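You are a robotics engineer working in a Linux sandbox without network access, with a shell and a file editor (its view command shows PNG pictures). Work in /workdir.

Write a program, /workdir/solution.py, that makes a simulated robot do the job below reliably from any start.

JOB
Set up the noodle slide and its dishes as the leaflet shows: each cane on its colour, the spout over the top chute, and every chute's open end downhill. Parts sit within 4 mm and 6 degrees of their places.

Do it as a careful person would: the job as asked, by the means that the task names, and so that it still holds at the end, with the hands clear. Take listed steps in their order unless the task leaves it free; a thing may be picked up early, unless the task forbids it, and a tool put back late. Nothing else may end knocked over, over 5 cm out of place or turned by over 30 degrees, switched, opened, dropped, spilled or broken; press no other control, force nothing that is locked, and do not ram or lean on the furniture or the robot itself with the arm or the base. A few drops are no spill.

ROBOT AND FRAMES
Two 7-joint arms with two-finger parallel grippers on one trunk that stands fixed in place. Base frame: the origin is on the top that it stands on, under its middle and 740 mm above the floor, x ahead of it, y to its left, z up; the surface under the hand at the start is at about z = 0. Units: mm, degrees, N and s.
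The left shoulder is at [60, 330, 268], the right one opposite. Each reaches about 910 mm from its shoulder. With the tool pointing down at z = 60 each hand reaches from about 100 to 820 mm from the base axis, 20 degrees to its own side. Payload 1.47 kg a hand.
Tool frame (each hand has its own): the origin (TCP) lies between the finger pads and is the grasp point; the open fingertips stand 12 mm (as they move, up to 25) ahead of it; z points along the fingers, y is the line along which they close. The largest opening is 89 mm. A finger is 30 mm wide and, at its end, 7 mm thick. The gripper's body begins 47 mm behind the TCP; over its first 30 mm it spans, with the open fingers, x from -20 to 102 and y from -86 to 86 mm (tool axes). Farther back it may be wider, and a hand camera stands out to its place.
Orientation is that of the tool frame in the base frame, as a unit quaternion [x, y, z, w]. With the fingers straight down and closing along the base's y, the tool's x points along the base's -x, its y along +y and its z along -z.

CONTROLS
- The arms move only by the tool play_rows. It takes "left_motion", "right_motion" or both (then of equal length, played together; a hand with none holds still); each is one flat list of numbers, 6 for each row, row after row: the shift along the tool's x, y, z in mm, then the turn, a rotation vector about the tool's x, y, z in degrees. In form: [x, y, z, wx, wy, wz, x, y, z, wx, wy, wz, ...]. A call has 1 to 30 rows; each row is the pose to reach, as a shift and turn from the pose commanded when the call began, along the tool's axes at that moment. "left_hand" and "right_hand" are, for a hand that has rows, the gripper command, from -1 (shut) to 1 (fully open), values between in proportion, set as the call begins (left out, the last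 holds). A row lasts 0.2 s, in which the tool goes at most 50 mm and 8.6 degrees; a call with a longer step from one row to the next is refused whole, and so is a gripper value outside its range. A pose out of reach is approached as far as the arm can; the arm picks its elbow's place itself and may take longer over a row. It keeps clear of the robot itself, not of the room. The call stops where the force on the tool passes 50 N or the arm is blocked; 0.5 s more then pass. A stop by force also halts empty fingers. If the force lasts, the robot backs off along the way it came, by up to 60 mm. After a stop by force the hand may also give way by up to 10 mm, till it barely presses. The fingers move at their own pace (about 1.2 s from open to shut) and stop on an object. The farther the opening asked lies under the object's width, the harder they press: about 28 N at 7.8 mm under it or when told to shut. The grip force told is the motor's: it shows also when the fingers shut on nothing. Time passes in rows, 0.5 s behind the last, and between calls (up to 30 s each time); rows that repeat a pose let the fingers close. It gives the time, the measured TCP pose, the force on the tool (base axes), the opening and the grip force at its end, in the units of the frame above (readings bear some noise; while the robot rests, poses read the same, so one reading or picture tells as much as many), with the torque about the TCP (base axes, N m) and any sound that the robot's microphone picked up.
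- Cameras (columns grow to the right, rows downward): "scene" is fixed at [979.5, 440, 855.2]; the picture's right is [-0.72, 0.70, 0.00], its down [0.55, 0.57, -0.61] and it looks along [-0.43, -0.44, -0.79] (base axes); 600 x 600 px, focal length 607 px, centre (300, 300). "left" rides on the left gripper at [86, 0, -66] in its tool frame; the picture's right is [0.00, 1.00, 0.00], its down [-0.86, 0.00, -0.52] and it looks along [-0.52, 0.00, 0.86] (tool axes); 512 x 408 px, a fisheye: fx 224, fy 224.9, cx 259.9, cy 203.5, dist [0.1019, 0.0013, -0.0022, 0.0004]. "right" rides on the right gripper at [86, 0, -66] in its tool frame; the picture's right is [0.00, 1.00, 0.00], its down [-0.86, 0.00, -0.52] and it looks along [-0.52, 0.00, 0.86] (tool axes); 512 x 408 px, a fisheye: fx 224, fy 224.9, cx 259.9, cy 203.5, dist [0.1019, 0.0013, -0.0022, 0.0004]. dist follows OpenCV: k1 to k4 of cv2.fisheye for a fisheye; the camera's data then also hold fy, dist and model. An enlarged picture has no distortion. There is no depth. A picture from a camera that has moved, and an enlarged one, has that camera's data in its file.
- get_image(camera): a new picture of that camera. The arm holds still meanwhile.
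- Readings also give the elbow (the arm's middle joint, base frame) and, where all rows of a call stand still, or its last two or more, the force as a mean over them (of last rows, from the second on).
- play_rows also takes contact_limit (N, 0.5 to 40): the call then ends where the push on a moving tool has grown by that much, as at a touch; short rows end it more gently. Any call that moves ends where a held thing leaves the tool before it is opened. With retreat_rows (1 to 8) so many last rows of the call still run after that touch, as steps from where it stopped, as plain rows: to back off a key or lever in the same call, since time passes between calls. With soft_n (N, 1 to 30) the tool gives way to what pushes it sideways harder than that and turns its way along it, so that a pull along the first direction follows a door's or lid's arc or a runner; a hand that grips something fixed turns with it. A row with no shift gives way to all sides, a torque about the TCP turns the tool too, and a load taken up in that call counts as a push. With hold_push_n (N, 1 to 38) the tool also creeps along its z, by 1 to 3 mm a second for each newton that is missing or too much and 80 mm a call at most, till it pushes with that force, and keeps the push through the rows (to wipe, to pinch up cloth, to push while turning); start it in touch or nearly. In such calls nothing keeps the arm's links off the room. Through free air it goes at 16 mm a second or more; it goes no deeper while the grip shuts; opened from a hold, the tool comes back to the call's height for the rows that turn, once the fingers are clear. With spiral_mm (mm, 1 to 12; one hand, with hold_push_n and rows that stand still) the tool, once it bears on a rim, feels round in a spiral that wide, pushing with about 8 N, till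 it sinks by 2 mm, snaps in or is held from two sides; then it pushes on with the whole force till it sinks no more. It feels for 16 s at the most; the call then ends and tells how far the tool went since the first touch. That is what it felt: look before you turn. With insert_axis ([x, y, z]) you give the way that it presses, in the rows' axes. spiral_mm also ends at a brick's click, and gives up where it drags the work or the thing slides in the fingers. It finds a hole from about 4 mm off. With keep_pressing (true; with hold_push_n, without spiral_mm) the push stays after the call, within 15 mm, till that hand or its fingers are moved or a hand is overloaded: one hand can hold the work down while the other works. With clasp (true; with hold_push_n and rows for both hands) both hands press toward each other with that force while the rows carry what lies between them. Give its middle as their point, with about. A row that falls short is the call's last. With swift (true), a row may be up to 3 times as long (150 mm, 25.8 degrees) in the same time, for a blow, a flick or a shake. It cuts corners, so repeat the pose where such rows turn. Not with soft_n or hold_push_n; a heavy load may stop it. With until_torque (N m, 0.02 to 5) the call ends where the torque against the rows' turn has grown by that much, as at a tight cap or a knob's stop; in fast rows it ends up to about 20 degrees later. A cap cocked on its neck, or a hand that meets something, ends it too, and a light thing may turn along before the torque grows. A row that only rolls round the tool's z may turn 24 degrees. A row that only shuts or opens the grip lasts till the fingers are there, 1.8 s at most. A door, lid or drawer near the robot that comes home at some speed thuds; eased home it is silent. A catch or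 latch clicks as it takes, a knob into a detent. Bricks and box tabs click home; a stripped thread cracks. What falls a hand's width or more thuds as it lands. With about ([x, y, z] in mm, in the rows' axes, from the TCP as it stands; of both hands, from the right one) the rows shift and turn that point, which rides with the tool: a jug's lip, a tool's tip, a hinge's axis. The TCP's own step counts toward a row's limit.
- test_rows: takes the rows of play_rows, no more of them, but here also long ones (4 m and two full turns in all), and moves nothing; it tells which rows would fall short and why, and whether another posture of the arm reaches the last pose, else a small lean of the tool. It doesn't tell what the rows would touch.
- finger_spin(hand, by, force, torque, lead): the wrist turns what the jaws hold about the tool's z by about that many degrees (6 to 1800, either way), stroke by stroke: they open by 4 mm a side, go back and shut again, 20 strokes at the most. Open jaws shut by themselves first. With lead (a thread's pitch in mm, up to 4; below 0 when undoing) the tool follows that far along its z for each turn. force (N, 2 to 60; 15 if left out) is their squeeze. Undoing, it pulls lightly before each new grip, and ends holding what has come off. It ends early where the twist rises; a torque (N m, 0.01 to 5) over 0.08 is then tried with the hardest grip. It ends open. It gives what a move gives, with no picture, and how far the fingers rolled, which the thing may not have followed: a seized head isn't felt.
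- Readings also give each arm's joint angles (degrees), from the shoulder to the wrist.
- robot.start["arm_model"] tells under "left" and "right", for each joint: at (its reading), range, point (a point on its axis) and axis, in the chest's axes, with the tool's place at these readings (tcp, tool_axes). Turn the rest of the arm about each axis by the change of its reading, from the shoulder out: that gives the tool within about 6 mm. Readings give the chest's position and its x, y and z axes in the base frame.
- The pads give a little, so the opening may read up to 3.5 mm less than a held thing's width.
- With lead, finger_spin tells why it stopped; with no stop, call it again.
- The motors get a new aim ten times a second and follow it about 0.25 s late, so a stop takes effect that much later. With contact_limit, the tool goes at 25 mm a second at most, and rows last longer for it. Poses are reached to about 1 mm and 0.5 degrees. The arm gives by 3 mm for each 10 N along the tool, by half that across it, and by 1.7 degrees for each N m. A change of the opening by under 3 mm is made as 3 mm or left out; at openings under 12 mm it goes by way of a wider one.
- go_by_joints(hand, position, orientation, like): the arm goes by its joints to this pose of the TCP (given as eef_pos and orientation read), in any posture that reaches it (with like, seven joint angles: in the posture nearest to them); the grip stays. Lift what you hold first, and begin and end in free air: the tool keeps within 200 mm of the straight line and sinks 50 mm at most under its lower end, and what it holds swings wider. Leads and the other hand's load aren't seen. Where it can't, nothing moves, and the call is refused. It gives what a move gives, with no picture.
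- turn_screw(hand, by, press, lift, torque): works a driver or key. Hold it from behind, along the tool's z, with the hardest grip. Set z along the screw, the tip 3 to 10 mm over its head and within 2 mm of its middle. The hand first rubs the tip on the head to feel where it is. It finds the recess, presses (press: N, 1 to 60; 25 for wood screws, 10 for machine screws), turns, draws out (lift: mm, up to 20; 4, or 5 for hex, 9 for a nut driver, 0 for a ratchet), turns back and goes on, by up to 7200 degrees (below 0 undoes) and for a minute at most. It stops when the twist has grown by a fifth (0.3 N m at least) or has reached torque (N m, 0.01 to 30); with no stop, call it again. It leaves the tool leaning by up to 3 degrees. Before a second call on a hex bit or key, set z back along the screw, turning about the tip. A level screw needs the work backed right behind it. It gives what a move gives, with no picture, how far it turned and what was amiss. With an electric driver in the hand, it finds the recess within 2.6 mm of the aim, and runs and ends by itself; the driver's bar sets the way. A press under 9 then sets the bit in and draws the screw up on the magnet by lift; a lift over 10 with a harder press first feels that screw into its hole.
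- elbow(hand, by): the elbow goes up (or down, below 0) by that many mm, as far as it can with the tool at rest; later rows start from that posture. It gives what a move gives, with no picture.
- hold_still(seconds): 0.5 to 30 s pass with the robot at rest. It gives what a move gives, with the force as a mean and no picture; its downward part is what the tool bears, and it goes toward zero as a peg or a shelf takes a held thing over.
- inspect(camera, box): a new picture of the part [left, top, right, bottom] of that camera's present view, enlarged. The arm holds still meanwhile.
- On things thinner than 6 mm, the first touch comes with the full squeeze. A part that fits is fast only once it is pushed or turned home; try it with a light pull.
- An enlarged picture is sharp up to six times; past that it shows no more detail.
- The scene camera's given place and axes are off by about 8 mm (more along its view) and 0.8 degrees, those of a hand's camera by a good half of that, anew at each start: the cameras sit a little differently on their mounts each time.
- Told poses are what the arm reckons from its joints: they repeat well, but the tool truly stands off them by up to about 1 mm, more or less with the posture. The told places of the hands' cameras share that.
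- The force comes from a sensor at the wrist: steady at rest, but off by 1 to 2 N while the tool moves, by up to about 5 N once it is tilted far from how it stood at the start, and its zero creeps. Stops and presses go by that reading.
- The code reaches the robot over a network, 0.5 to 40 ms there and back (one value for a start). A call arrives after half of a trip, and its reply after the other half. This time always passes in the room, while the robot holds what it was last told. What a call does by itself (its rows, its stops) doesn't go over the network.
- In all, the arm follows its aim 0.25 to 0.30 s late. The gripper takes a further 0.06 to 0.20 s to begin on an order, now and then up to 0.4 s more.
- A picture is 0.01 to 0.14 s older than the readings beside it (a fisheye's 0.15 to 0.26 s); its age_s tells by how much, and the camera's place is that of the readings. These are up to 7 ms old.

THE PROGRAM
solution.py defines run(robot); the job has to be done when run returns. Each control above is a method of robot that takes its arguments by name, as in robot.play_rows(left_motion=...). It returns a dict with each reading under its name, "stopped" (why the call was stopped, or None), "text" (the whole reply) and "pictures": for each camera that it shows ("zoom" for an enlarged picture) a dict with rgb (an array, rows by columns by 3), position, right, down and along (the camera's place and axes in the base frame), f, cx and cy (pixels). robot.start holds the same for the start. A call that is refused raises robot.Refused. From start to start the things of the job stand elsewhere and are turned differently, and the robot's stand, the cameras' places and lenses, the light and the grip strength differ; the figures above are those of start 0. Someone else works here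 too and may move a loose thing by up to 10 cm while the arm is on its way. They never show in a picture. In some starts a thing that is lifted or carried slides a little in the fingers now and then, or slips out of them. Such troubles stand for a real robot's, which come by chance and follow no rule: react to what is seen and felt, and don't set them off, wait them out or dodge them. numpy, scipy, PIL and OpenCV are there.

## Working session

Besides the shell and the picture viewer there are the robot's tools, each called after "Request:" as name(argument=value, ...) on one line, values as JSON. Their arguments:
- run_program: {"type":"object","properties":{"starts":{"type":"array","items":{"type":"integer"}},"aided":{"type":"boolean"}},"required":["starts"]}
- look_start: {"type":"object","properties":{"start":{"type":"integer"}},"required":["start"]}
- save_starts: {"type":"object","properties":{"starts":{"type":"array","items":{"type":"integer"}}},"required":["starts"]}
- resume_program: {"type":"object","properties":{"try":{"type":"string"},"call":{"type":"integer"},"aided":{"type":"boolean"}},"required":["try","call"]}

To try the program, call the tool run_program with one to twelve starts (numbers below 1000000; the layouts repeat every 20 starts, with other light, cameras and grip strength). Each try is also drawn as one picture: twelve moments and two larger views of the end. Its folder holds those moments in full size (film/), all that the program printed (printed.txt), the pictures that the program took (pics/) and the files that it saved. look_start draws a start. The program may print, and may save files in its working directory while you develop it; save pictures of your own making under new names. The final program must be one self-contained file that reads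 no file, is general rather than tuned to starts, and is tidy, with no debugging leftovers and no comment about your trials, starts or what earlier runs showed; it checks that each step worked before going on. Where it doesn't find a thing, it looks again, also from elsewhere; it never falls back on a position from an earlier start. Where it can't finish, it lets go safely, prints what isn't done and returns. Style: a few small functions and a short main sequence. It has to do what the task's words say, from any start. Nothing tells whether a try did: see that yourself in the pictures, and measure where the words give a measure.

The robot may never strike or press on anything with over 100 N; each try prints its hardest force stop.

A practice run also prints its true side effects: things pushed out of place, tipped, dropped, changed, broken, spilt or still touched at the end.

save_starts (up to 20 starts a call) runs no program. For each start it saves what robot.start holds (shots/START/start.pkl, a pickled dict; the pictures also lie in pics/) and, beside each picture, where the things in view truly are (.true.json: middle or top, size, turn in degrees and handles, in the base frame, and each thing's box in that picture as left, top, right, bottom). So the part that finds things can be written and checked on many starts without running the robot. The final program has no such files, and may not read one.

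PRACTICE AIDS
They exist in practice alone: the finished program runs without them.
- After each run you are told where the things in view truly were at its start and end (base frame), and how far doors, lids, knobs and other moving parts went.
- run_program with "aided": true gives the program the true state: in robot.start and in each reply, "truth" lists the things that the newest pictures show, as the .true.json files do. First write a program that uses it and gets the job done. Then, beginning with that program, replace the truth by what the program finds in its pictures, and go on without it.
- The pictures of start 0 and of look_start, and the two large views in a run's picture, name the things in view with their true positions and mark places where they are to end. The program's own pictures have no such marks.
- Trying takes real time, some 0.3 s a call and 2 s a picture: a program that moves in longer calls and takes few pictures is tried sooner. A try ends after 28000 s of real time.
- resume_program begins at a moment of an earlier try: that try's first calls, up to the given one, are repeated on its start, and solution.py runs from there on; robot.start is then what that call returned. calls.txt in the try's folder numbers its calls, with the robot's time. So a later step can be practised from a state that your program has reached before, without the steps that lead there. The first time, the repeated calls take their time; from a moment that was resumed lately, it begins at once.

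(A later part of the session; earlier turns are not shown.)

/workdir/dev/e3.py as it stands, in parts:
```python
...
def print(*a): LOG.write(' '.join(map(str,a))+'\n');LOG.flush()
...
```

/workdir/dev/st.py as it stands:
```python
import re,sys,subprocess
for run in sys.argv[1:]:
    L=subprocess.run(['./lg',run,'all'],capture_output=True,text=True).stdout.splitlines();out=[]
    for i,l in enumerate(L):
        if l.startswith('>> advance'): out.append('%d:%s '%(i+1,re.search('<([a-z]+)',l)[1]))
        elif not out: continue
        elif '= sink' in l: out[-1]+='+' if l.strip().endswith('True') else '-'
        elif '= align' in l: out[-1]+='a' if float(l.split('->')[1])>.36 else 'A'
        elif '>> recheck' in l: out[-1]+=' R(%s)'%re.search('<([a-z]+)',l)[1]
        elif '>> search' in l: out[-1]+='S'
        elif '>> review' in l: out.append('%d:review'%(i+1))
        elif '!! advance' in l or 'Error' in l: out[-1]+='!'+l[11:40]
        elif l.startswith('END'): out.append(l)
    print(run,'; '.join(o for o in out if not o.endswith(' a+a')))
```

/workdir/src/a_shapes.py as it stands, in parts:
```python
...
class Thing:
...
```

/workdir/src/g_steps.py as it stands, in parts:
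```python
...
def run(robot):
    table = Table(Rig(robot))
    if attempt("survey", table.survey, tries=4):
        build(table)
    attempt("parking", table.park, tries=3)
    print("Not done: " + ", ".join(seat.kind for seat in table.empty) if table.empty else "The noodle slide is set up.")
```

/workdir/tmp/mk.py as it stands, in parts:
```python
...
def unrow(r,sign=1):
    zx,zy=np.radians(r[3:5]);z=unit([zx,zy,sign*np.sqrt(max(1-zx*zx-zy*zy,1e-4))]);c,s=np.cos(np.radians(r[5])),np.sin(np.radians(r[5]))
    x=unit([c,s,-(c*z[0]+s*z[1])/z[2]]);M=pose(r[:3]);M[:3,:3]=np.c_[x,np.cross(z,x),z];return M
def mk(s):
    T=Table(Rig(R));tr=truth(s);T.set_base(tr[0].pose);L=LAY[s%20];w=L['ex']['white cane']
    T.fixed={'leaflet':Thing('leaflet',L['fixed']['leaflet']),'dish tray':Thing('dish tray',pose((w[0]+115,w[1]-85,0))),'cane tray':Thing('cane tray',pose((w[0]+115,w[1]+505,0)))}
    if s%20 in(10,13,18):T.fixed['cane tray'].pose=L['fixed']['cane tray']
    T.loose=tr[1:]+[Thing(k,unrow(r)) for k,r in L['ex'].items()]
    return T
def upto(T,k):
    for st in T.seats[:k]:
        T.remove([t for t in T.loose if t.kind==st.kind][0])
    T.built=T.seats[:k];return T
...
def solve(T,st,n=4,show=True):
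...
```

Request:
run_program(starts=[85,77,75,73,70,60,62,63,64,66,67,68])

```text
start 85: the program ran to its end; ended at 1469 s after 745 calls; force stops 0; side effects: none; picture: runs/022_start85/film.png
truly, at the start (base frame, mm): noodle slide base middle [569.0, -20.0, 18.0], turned 91.0 degrees; basin middle [663.0, -239.0, 23.0], turned 17.0 degrees; draining basket middle [629.0, -392.0, 28.0], turned 1.0 degrees; dipping cup middle [520.0, -227.0, 29.0], turned -117.0 degrees; dipping cup middle [506.0, -318.0, 29.0], turned -71.0 degrees; ginger pot middle [545.0, -395.0, 22.0], turned 90.0 degrees; pot lid middle [450.0, -395.0, 20.0], turned 90.0 degrees; yellow banded cane middle [426.0, 204.0, 31.0], turned -152.0 degrees; yellow banded cane middle [475.0, 215.0, 31.0], turned 90.0 degrees; bamboo chute middle [675.0, 275.0, 36.0], turned 90.0 degrees; blue banded cane middle [313.0, 254.0, 48.0], turned 146.0 degrees; blue banded cane middle [475.0, 295.0, 54.0], turned 90.0 degrees; bamboo chute middle [607.0, 275.0, 36.0], turned 90.0 degrees; red banded cane middle [430.0, 335.0, 76.0], turned 90.0 degrees; red banded cane middle [475.0, 375.0, 76.0], turned 90.0 degrees; bamboo chute middle [539.0, 275.0, 36.0], turned 90.0 degrees
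truly, at the end (base frame, mm): noodle slide base middle [569.0, -20.0, 18.0], turned 92.0 degrees; basin middle [631.0, -96.0, 33.0], turned -24.0 degrees; draining basket middle [631.0, -95.0, 42.0], turned 122.0 degrees; dipping cup middle [550.0, -48.0, 39.0], turned -74.0 degrees; dipping cup middle [568.0, 22.0, 39.0], turned 17.0 degrees; ginger pot middle [544.0, -120.0, 32.0], turned 179.0 degrees; pot lid middle [544.0, -119.0, 55.0], turned 143.0 degrees; yellow banded cane middle [644.0, 60.0, 41.0], turned 75.0 degrees; yellow banded cane middle [646.0, -20.0, 41.0], turned -33.0 degrees; bamboo chute middle [645.0, 20.0, 83.0], turned -89.0 degrees; blue banded cane middle [591.0, 82.0, 64.0], turned -29.0 degrees; blue banded cane middle [511.0, 80.0, 64.0], turned 6.0 degrees; bamboo chute middle [489.0, -12.0, 173.0], turned 92.0 degrees; red banded cane middle [490.0, -52.0, 86.0], turned -38.0 degrees; red banded cane middle [487.0, 28.0, 86.0], turned 109.0 degrees; bamboo chute middle [551.0, 81.0, 128.0], turned 1.0 degrees
basin: the fingers did not get hold of it
spout: the fingers did not get hold of it
The noodle slide is set up.

start 77: the program ran to its end; ended at 1392 s after 725 calls; force stops 0; side effects: none; picture: runs/022_start77/film.png
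truly, at the start (base frame, mm): noodle slide base middle [572.0, -14.0, 18.0], turned 91.0 degrees; basin middle [658.0, -261.0, 23.0], turned 91.0 degrees; draining basket middle [658.0, -405.0, 28.0], turned -33.0 degrees; dipping cup middle [519.0, -229.0, 29.0], turned 135.0 degrees; dipping cup middle [508.0, -331.0, 29.0], turned -173.0 degrees; ginger pot middle [521.0, -409.0, 22.0], turned -30.0 degrees; pot lid middle [442.0, -386.0, 20.0], turned -8.0 degrees; yellow banded cane middle [348.0, 292.0, 25.0], turned 15.0 degrees; yellow banded cane middle [475.0, 215.0, 31.0], turned 90.0 degrees; bamboo chute middle [675.0, 275.0, 36.0], turned 90.0 degrees; blue banded cane middle [416.0, 229.0, 54.0], turned -125.0 degrees; blue banded cane middle [475.0, 295.0, 54.0], turned 90.0 degrees; bamboo chute middle [607.0, 275.0, 36.0], turned 90.0 degrees; red banded cane middle [430.0, 335.0, 76.0], turned 90.0 degrees; red banded cane middle [475.0, 375.0, 76.0], turned 90.0 degrees; bamboo chute middle [539.0, 275.0, 36.0], turned 90.0 degrees
truly, at the end (base frame, mm): noodle slide base middle [572.0, -15.0, 18.0], turned 91.0 degrees; basin middle [636.0, -91.0, 33.0], turned -143.0 degrees; draining basket middle [636.0, -91.0, 42.0], turned 147.0 degrees; dipping cup middle [572.0, 27.0, 39.0], turned -116.0 degrees; dipping cup middle [553.0, -44.0, 39.0], turned 110.0 degrees; ginger pot middle [548.0, -113.0, 32.0], turned 6.0 degrees; pot lid middle [548.0, -113.0, 55.0], turned 51.0 degrees; yellow banded cane middle [648.0, 65.0, 41.0], turned 141.0 degrees; yellow banded cane middle [650.0, -15.0, 41.0], turned -170.0 degrees; bamboo chute middle [492.0, -6.0, 173.0], turned 91.0 degrees; blue banded cane middle [515.0, 86.0, 64.0], turned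 -108.0 degrees; blue banded cane middle [595.0, 88.0, 64.0], turned -17.0 degrees; bamboo chute middle [649.0, 25.0, 83.0], turned -89.0 degrees; red banded cane middle [493.0, -46.0, 86.0], turned 83.0 degrees; red banded cane middle [491.0, 34.0, 86.0], turned 71.0 degrees; bamboo chute middle [555.0, 87.0, 128.0], turned 1.0 degrees
spout: the fingers did not get hold of it
The noodle slide is set up.

start 75: the program ran to its end; ended at 1428 s after 716 calls; force stops 0; side effects: none; picture: runs/022_start75/film.png
truly, at the start (base frame, mm): noodle slide base middle [552.0, -19.0, 18.0], turned -84.0 degrees; basin middle [666.0, -236.0, 23.0], turned -169.0 degrees; draining basket middle [682.0, -386.0, 28.0], turned -79.0 degrees; dipping cup middle [521.0, -238.0, 29.0], turned -5.0 degrees; dipping cup middle [545.0, -315.0, 29.0], turned 90.0 degrees; ginger pot middle [480.0, -327.0, 22.0], turned -108.0 degrees; pot lid middle [450.0, -395.0, 20.0], turned 90.0 degrees; yellow banded cane middle [430.0, 255.0, 31.0], turned 169.0 degrees; yellow banded cane middle [475.0, 215.0, 31.0], turned 90.0 degrees; bamboo chute middle [675.0, 275.0, 36.0], turned 90.0 degrees; blue banded cane middle [348.0, 243.0, 48.0], turned -173.0 degrees; blue banded cane middle [475.0, 295.0, 54.0], turned 90.0 degrees; bamboo chute middle [607.0, 275.0, 36.0], turned 90.0 degrees; red banded cane middle [430.0, 335.0, 76.0], turned 90.0 degrees; red banded cane middle [475.0, 375.0, 76.0], turned 90.0 degrees; bamboo chute middle [539.0, 275.0, 36.0], turned 90.0 degrees
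truly, at the end (base frame, mm): noodle slide base middle [552.0, -19.0, 18.0], turned -84.0 degrees; basin middle [484.0, 52.0, 33.0], turned -56.0 degrees; draining basket middle [484.0, 53.0, 42.0], turned 107.0 degrees; dipping cup middle [557.0, -61.0, 39.0], turned 41.0 degrees; dipping cup middle [570.0, 11.0, 39.0], turned 9.0 degrees; ginger pot middle [569.0, 82.0, 32.0], turned -58.0 degrees; pot lid middle [570.0, 82.0, 55.0], turned 62.0 degrees; yellow banded cane middle [476.0, -25.0, 41.0], turned -147.0 degrees; yellow banded cane middle [484.0, -104.0, 41.0], turned 127.0 degrees; bamboo chute middle [480.0, -64.0, 83.0], turned 96.0 degrees; blue banded cane middle [618.0, -115.0, 64.0], turned 52.0 degrees; blue banded cane middle [538.0, -123.0, 64.0], turned 169.0 degrees; bamboo chute middle [578.0, -119.0, 128.0], turned -174.0 degrees; red banded cane middle [637.0, -60.0, 86.0], turned -41.0 degrees; red banded cane middle [629.0, 19.0, 86.0], turned -158.0 degrees; bamboo chute middle [633.0, -20.0, 173.0], turned -84.0 degrees
spout: the fingers did not get hold of it
The noodle slide is set up.

start 73: the program ran to its end; ended at 1708 s after 844 calls; force stops 0; side effects: none; picture: runs/022_start73/film.png
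truly, at the start (base frame, mm): noodle slide base middle [508.0, -73.0, 18.0], turned -85.0 degrees; basin middle [622.0, -319.0, 23.0], turned 1.0 degrees; draining basket middle [600.0, -425.0, 28.0], turned 90.0 degrees; dipping cup middle [509.0, -277.0, 29.0], turned -136.0 degrees; dipping cup middle [495.0, -365.0, 29.0], turned 90.0 degrees; ginger pot middle [457.0, -429.0, 22.0], turned -86.0 degrees; pot lid middle [400.0, -445.0, 20.0], turned 90.0 degrees; yellow banded cane middle [291.0, 185.0, 25.0], turned 82.0 degrees; yellow banded cane middle [372.0, 364.0, 25.0], turned -18.0 degrees; bamboo chute middle [631.0, 226.0, 36.0], turned 90.0 degrees; blue banded cane middle [372.0, 131.0, 54.0], turned 91.0 degrees; blue banded cane middle [434.0, 211.0, 54.0], turned 146.0 degrees; bamboo chute middle [564.0, 266.0, 35.0], turned -80.0 degrees; red banded cane middle [386.0, 284.0, 76.0], turned 90.0 degrees; red banded cane middle [430.0, 324.0, 76.0], turned 90.0 degrees; bamboo chute middle [495.0, 225.0, 36.0], turned 90.0 degrees
truly, at the end (base frame, mm): noodle slide base middle [508.0, -72.0, 18.0], turned -85.0 degrees; basin middle [441.0, -1.0, 33.0], turned -52.0 degrees; draining basket middle [442.0, -1.0, 42.0], turned 88.0 degrees; dipping cup middle [526.0, -43.0, 39.0], turned 127.0 degrees; dipping cup middle [512.0, -114.0, 40.0], turned 19.0 degrees; ginger pot middle [526.0, 28.0, 32.0], turned -25.0 degrees; pot lid middle [526.0, 28.0, 55.0], turned 156.0 degrees; yellow banded cane middle [431.0, -77.0, 41.0], turned 139.0 degrees; yellow banded cane middle [438.0, -157.0, 41.0], turned -72.0 degrees; bamboo chute middle [589.0, -75.0, 173.0], turned -85.0 degrees; blue banded cane middle [572.0, -169.0, 64.0], turned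 95.0 degrees; blue banded cane middle [492.0, -176.0, 64.0], turned 169.0 degrees; bamboo chute middle [435.0, -117.0, 83.0], turned 95.0 degrees; red banded cane middle [585.0, -36.0, 86.0], turned 47.0 degrees; red banded cane middle [592.0, -115.0, 86.0], turned 134.0 degrees; bamboo chute middle [532.0, -173.0, 128.0], turned -175.0 degrees
spout: the fingers did not get hold of it
spout: the fingers did not get hold of it
spout: the fingers did not get hold of it
spout: the fingers did not get hold of it
The noodle slide is set up.

start 70: the program ran to its end; ended at 1295 s after 692 calls; force stops 0; side effects: none; picture: runs/022_start70/film.png
truly, at the start (base frame, mm): noodle slide base middle [555.0, -34.0, 18.0], turned -177.0 degrees; basin middle [587.0, -251.0, 23.0], turned 92.0 degrees; draining basket middle [619.0, -397.0, 28.0], turned 148.0 degrees; dipping cup middle [482.0, -235.0, 29.0], turned 92.0 degrees; dipping cup middle [485.0, -315.0, 29.0], turned 92.0 degrees; ginger pot middle [469.0, -410.0, 22.0], turned 41.0 degrees; pot lid middle [321.0, -384.0, 15.0], turned -41.0 degrees; yellow banded cane middle [361.0, 229.0, 31.0], turned 22.0 degrees; yellow banded cane middle [502.0, 168.0, 31.0], turned 70.0 degrees; bamboo chute middle [625.0, 275.0, 36.0], turned 90.0 degrees; blue banded cane middle [259.0, 333.0, 48.0], turned 112.0 degrees; blue banded cane middle [439.0, 322.0, 54.0], turned -75.0 degrees; bamboo chute middle [557.0, 275.0, 36.0], turned 90.0 degrees; red banded cane middle [380.0, 335.0, 76.0], turned 90.0 degrees; red banded cane middle [425.0, 375.0, 76.0], turned 90.0 degrees; bamboo chute middle [497.0, 317.0, 35.0], turned 92.0 degrees
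truly, at the end (base frame, mm): noodle slide base middle [555.0, -34.0, 18.0], turned -177.0 degrees; basin middle [630.0, 31.0, 33.0], turned 88.0 degrees; draining basket middle [630.0, 31.0, 42.0], turned 23.0 degrees; dipping cup middle [514.0, -36.0, 39.0], turned 38.0 degrees; dipping cup middle [585.0, -53.0, 39.0], turned -139.0 degrees; ginger pot middle [654.0, -56.0, 32.0], turned 112.0 degrees; pot lid middle [654.0, -56.0, 55.0], turned 88.0 degrees; yellow banded cane middle [554.0, 43.0, 41.0], turned -9.0 degrees; yellow banded cane middle [474.0, 39.0, 41.0], turned 126.0 degrees; bamboo chute middle [514.0, 41.0, 83.0], turned 3.0 degrees; blue banded cane middle [453.0, -14.0, 64.0], turned -9.0 degrees; blue banded cane middle [456.0, -94.0, 64.0], turned 34.0 degrees; bamboo chute middle [455.0, -54.0, 128.0], turned 93.0 degrees; red banded cane middle [589.0, -113.0, 86.0], turned 137.0 degrees; red banded cane middle [509.0, -116.0, 86.0], turned 44.0 degrees; bamboo chute middle [549.0, -115.0, 173.0], turned -177.0 degrees
The noodle slide is set up.

start 60: the program ran to its end; ended at 1150 s after 628 calls; force stops 0; side effects: none; picture: runs/022_start60/film.png
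truly, at the start (base frame, mm): noodle slide base middle [533.0, -40.0, 18.0], turned -7.0 degrees; basin middle [640.0, -245.0, 23.0], turned 107.0 degrees; draining basket middle [602.0, -401.0, 28.0], turned -180.0 degrees; dipping cup middle [545.0, -235.0, 29.0], turned 90.0 degrees; dipping cup middle [501.0, -321.0, 29.0], turned -79.0 degrees; ginger pot middle [495.0, -389.0, 22.0], turned -31.0 degrees; pot lid middle [421.0, -398.0, 20.0], turned -10.0 degrees; yellow banded cane middle [379.0, 249.0, 25.0], turned -75.0 degrees; yellow banded cane middle [483.0, 188.0, 31.0], turned -50.0 degrees; bamboo chute middle [675.0, 275.0, 36.0], turned 90.0 degrees; blue banded cane middle [435.0, 129.0, 48.0], turned -161.0 degrees; blue banded cane middle [475.0, 295.0, 54.0], turned 90.0 degrees; bamboo chute middle [607.0, 275.0, 36.0], turned 90.0 degrees; red banded cane middle [430.0, 335.0, 76.0], turned 90.0 degrees; red banded cane middle [475.0, 375.0, 76.0], turned 90.0 degrees; bamboo chute middle [539.0, 275.0, 36.0], turned 90.0 degrees
truly, at the end (base frame, mm): noodle slide base middle [534.0, -40.0, 18.0], turned -7.0 degrees; basin middle [451.0, -92.0, 36.0], turned 132.0 degrees; draining basket middle [450.0, -90.0, 45.0], turned -29.0 degrees; dipping cup middle [509.0, -17.0, 39.0], turned -173.0 degrees; dipping cup middle [577.0, -45.0, 39.0], turned 8.0 degrees; ginger pot middle [441.0, -2.0, 32.0], turned -125.0 degrees; pot lid middle [441.0, -2.0, 55.0], turned -2.0 degrees; yellow banded cane middle [603.0, -125.0, 41.0], turned 143.0 degrees; yellow banded cane middle [524.0, -116.0, 41.0], turned 81.0 degrees; bamboo chute middle [564.0, -121.0, 83.0], turned 174.0 degrees; blue banded cane middle [642.0, 3.0, 64.0],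 turned 149.0 degrees; blue banded cane middle [633.0, -76.0, 64.0], turned -148.0 degrees; bamboo chute middle [638.0, -36.0, 128.0], turned -97.0 degrees; red banded cane middle [593.0, 34.0, 86.0], turned 28.0 degrees; red banded cane middle [514.0, 43.0, 86.0], turned 38.0 degrees; bamboo chute middle [553.0, 38.0, 173.0], turned -7.0 degrees
The noodle slide is set up.

start 62: the program ran to its end; ended at 1233 s after 637 calls; force stops 0; side effects: none; picture: runs/022_start62/film.png
truly, at the start (base frame, mm): noodle slide base middle [538.0, -10.0, 18.0], turned 86.0 degrees; basin middle [644.0, -247.0, 23.0], turned 91.0 degrees; draining basket middle [645.0, -367.0, 28.0], turned 91.0 degrees; dipping cup middle [539.0, -228.0, 29.0], turned 91.0 degrees; dipping cup middle [517.0, -307.0, 29.0], turned 130.0 degrees; ginger pot middle [476.0, -409.0, 22.0], turned 64.0 degrees; pot lid middle [413.0, -385.0, 20.0], turned 0.0 degrees; yellow banded cane middle [424.0, 235.0, 31.0], turned 118.0 degrees; yellow banded cane middle [493.0, 236.0, 31.0], turned -178.0 degrees; bamboo chute middle [675.0, 275.0, 36.0], turned 90.0 degrees; blue banded cane middle [332.0, 281.0, 48.0], turned 40.0 degrees; blue banded cane middle [475.0, 295.0, 54.0], turned 90.0 degrees; bamboo chute middle [607.0, 275.0, 36.0], turned 90.0 degrees; red banded cane middle [430.0, 335.0, 76.0], turned 90.0 degrees; red banded cane middle [475.0, 375.0, 76.0], turned 90.0 degrees; bamboo chute middle [539.0, 275.0, 36.0], turned 90.0 degrees
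truly, at the end (base frame, mm): noodle slide base middle [538.0, -10.0, 18.0], turned 86.0 degrees; basin middle [594.0, -92.0, 33.0], turned -122.0 degrees; draining basket middle [594.0, -92.0, 42.0], turned 141.0 degrees; dipping cup middle [516.0, -36.0, 39.0], turned -71.0 degrees; dipping cup middle [541.0, 32.0, 39.0], turned 169.0 degrees; ginger pot middle [504.0, -106.0, 32.0], turned -155.0 degrees; pot lid middle [504.0, -106.0, 55.0], turned 146.0 degrees; yellow banded cane middle [621.0, 62.0, 41.0], turned -60.0 degrees; yellow banded cane middle [615.0, -18.0, 41.0], turned 55.0 degrees; bamboo chute middle [459.0, 6.0, 173.0], turned 86.0 degrees; blue banded cane middle [570.0, 90.0, 64.0], turned 152.0 degrees; blue banded cane middle [491.0, 96.0, 64.0], turned 169.0 degrees; bamboo chute middle [618.0, 22.0, 83.0], turned -94.0 degrees; red banded cane middle [456.0, -34.0, 86.0], turned -14.0 degrees; red banded cane middle [462.0, 46.0, 86.0], turned 20.0 degrees; bamboo chute middle [531.0, 93.0, 128.0], turned -4.0 degrees
cup: it was not where it had been seen
The noodle slide is set up.

start 63: the simulator could not run this start; take another

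start 64: the program ran to its end; ended at 1874 s after 943 calls; force stops 0; side effects: none; picture: runs/022_start64/film.png
truly, at the start (base frame, mm): noodle slide base middle [592.0, -64.0, 18.0], turned 95.0 degrees; basin middle [650.0, -305.0, 23.0], turned 90.0 degrees; draining basket middle [650.0, -425.0, 28.0], turned 90.0 degrees; dipping cup middle [545.0, -285.0, 29.0], turned 90.0 degrees; dipping cup middle [561.0, -358.0, 29.0], turned 89.0 degrees; ginger pot middle [561.0, -425.0, 22.0], turned 171.0 degrees; pot lid middle [450.0, -445.0, 20.0], turned 90.0 degrees; yellow banded cane middle [302.0, 267.0, 25.0], turned 65.0 degrees; yellow banded cane middle [487.0, 130.0, 31.0], turned -116.0 degrees; bamboo chute middle [675.0, 225.0, 36.0], turned 90.0 degrees; blue banded cane middle [350.0, 183.0, 48.0], turned -34.0 degrees; blue banded cane middle [475.0, 245.0, 54.0], turned 90.0 degrees; bamboo chute middle [607.0, 225.0, 36.0], turned 90.0 degrees; red banded cane middle [430.0, 285.0, 76.0], turned 90.0 degrees; red banded cane middle [475.0, 325.0, 76.0], turned 90.0 degrees; bamboo chute middle [539.0, 225.0, 36.0], turned 90.0 degrees
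truly, at the end (base frame, mm): noodle slide base middle [592.0, -64.0, 18.0], turned 95.0 degrees; basin middle [660.0, -136.0, 33.0], turned -125.0 degrees; draining basket middle [660.0, -135.0, 42.0], turned -22.0 degrees; dipping cup middle [589.0, -22.0, 39.0], turned -150.0 degrees; dipping cup middle [576.0, -94.0, 39.0], turned 72.0 degrees; ginger pot middle [575.0, -164.0, 32.0], turned -31.0 degrees; pot lid middle [575.0, -164.0, 55.0], turned 90.0 degrees; yellow banded cane middle [669.0, -59.0, 41.0], turned 115.0 degrees; yellow banded cane middle [662.0, 20.0, 41.0], turned -144.0 degrees; bamboo chute middle [666.0, -19.0, 83.0], turned -85.0 degrees; blue banded cane middle [608.0, 39.0, 64.0], turned 158.0 degrees; blue banded cane middle [528.0, 32.0, 64.0], turned 162.0 degrees; bamboo chute middle [568.0, 36.0, 128.0], turned 5.0 degrees; red banded cane middle [515.0, -101.0, 86.0], turned -29.0 degrees; red banded cane middle [508.0, -22.0, 86.0], turned 48.0 degrees; bamboo chute middle [512.0, -61.0, 173.0], turned 95.0 degrees
chute: it slipped out of the fingers
chute: the left arm did not get through
chute: the left arm did not get through
chute: the left arm did not get through
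spout: it was not where it had been seen
The noodle slide is set up.

start 66: the program ran to its end; ended at 1430 s after 725 calls; force stops 0; side effects: none; picture: runs/022_start66/film.png
truly, at the start (base frame, mm): noodle slide base middle [558.0, -15.0, 18.0], turned 90.0 degrees; basin middle [650.0, -255.0, 23.0], turned 90.0 degrees; draining basket middle [650.0, -375.0, 28.0], turned 90.0 degrees; dipping cup middle [543.0, -350.0, 29.0], turned 22.0 degrees; dipping cup middle [483.0, -281.0, 29.0], turned 95.0 degrees; ginger pot middle [552.0, -417.0, 22.0], turned 57.0 degrees; pot lid middle [450.0, -395.0, 20.0], turned 90.0 degrees; yellow banded cane middle [429.0, 282.0, 31.0], turned 22.0 degrees; yellow banded cane middle [491.0, 235.0, 31.0], turned -22.0 degrees; bamboo chute middle [675.0, 275.0, 36.0], turned 90.0 degrees; blue banded cane middle [358.0, 249.0, 48.0], turned -115.0 degrees; blue banded cane middle [475.0, 295.0, 54.0], turned 90.0 degrees; bamboo chute middle [607.0, 275.0, 36.0], turned 90.0 degrees; red banded cane middle [430.0, 335.0, 76.0], turned 90.0 degrees; red banded cane middle [475.0, 375.0, 76.0], turned 90.0 degrees; bamboo chute middle [539.0, 275.0, 36.0], turned 90.0 degrees
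truly, at the end (base frame, mm): noodle slide base middle [558.0, -15.0, 18.0], turned 90.0 degrees; basin middle [620.0, -92.0, 33.0], turned -12.0 degrees; draining basket middle [620.0, -92.0, 42.0], turned 157.0 degrees; dipping cup middle [539.0, -42.0, 39.0], turned -136.0 degrees; dipping cup middle [559.0, 27.0, 39.0], turned 90.0 degrees; ginger pot middle [532.0, -113.0, 32.0], turned 178.0 degrees; pot lid middle [532.0, -113.0, 55.0], turned 69.0 degrees; yellow banded cane middle [635.0, 63.0, 41.0], turned 7.0 degrees; yellow banded cane middle [635.0, -17.0, 41.0], turned -168.0 degrees; bamboo chute middle [635.0, 24.0, 83.0], turned -90.0 degrees; blue banded cane middle [584.0, 87.0, 64.0], turned 101.0 degrees; blue banded cane middle [503.0, 87.0, 64.0], turned -161.0 degrees; bamboo chute middle [478.0, -5.0, 173.0], turned 90.0 degrees; red banded cane middle [478.0, 35.0, 86.0], turned 52.0 degrees; red banded cane middle [478.0, -45.0, 86.0], turned 57.0 degrees; bamboo chute middle [543.0, 87.0, 128.0], turned 0.0 degrees
basket: it was not where it had been seen
blue cane: it slipped out of the fingers
The noodle slide is set up.

start 67: the program ran to its end; ended at 1109 s after 619 calls; force stops 0; side effects: none; picture: runs/022_start67/film.png
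truly, at the start (base frame, mm): noodle slide base middle [577.0, -67.0, 18.0], turned 96.0 degrees; basin middle [651.0, -314.0, 23.0], turned 87.0 degrees; draining basket middle [669.0, -457.0, 28.0], turned -65.0 degrees; dipping cup middle [525.0, -297.0, 29.0], turned -49.0 degrees; dipping cup middle [543.0, -368.0, 29.0], turned 87.0 degrees; ginger pot middle [552.0, -449.0, 22.0], turned 61.0 degrees; pot lid middle [423.0, -434.0, 20.0], turned -114.0 degrees; yellow banded cane middle [420.0, 157.0, 31.0], turned -128.0 degrees; yellow banded cane middle [384.0, 335.0, 25.0], turned 23.0 degrees; bamboo chute middle [675.0, 225.0, 36.0], turned 90.0 degrees; blue banded cane middle [322.0, 236.0, 48.0], turned 123.0 degrees; blue banded cane middle [475.0, 245.0, 54.0], turned 90.0 degrees; bamboo chute middle [607.0, 225.0, 36.0], turned 90.0 degrees; red banded cane middle [430.0, 285.0, 76.0], turned 90.0 degrees; red banded cane middle [475.0, 325.0, 76.0], turned 90.0 degrees; bamboo chute middle [539.0, 225.0, 36.0], turned 90.0 degrees
truly, at the end (base frame, mm): noodle slide base middle [578.0, -67.0, 18.0], turned 97.0 degrees; basin middle [648.0, -136.0, 33.0], turned -107.0 degrees; draining basket middle [649.0, -135.0, 42.0], turned -101.0 degrees; dipping cup middle [574.0, -25.0, 39.0], turned -130.0 degrees; dipping cup middle [562.0, -97.0, 39.0], turned 14.0 degrees; ginger pot middle [563.0, -167.0, 32.0], turned 167.0 degrees; pot lid middle [563.0, -167.0, 55.0], turned -15.0 degrees; yellow banded cane middle [646.0, 19.0, 41.0], turned -119.0 degrees; yellow banded cane middle [655.0, -60.0, 41.0], turned -2.0 degrees; bamboo chute middle [651.0, -20.0, 83.0], turned -84.0 degrees; blue banded cane middle [592.0, 37.0, 64.0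], turned -43.0 degrees; blue banded cane middle [512.0, 28.0, 64.0], turned 120.0 degrees; bamboo chute middle [498.0, -66.0, 173.0], turned 96.0 degrees; red banded cane middle [502.0, -105.0, 86.0], turned 80.0 degrees; red banded cane middle [493.0, -26.0, 86.0], turned 85.0 degrees; bamboo chute middle [552.0, 33.0, 128.0], turned 6.0 degrees
The noodle slide is set up.

start 68: the program ran to its end; ended at 1133 s after 616 calls; force stops 0; side effects: none; picture: runs/022_start68/film.png
truly, at the start (base frame, mm): noodle slide base middle [549.0, -22.0, 18.0], turned -83.0 degrees; basin middle [658.0, -266.0, 23.0], turned 87.0 degrees; draining basket middle [652.0, -385.0, 28.0], turned 87.0 degrees; dipping cup middle [568.0, -231.0, 29.0], turned 154.0 degrees; dipping cup middle [550.0, -320.0, 29.0], turned 87.0 degrees; ginger pot middle [531.0, -422.0, 22.0], turned 144.0 degrees; pot lid middle [451.0, -396.0, 20.0], turned 87.0 degrees; yellow banded cane middle [436.0, 197.0, 31.0], turned 88.0 degrees; yellow banded cane middle [475.0, 215.0, 31.0], turned 90.0 degrees; bamboo chute middle [675.0, 275.0, 36.0], turned 90.0 degrees; blue banded cane middle [277.0, 297.0, 48.0], turned 47.0 degrees; blue banded cane middle [475.0, 295.0, 54.0], turned 90.0 degrees; bamboo chute middle [607.0, 275.0, 36.0], turned 90.0 degrees; red banded cane middle [430.0, 335.0, 76.0], turned 90.0 degrees; red banded cane middle [475.0, 375.0, 76.0], turned 90.0 degrees; bamboo chute middle [539.0, 275.0, 36.0], turned 90.0 degrees
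truly, at the end (base frame, mm): noodle slide base middle [549.0, -22.0, 18.0], turned -83.0 degrees; basin middle [479.0, 47.0, 33.0], turned -147.0 degrees; draining basket middle [479.0, 46.0, 42.0], turned -33.0 degrees; dipping cup middle [555.0, -64.0, 39.0], turned -142.0 degrees; dipping cup middle [566.0, 8.0, 39.0], turned 122.0 degrees; ginger pot middle [564.0, 79.0, 32.0], turned -174.0 degrees; pot lid middle [564.0, 79.0, 55.0], turned 121.0 degrees; yellow banded cane middle [482.0, -109.0, 41.0], turned 113.0 degrees; yellow banded cane middle [472.0, -30.0, 41.0], turned -39.0 degrees; bamboo chute middle [630.0, -21.0, 173.0], turned -83.0 degrees; blue banded cane middle [537.0, -126.0, 64.0], turned -36.0 degrees; blue banded cane middle [617.0, -116.0, 64.0], turned -53.0 degrees; bamboo chute middle [478.0, -69.0, 83.0], turned 97.0 degrees; red banded cane middle [624.0, 18.0, 86.0], turned 97.0 degrees; red banded cane middle [635.0, -61.0, 86.0], turned 102.0 degrees; bamboo chute middle [577.0, -121.0, 128.0], turned -173.0 degrees
The noodle slide is set up.
```

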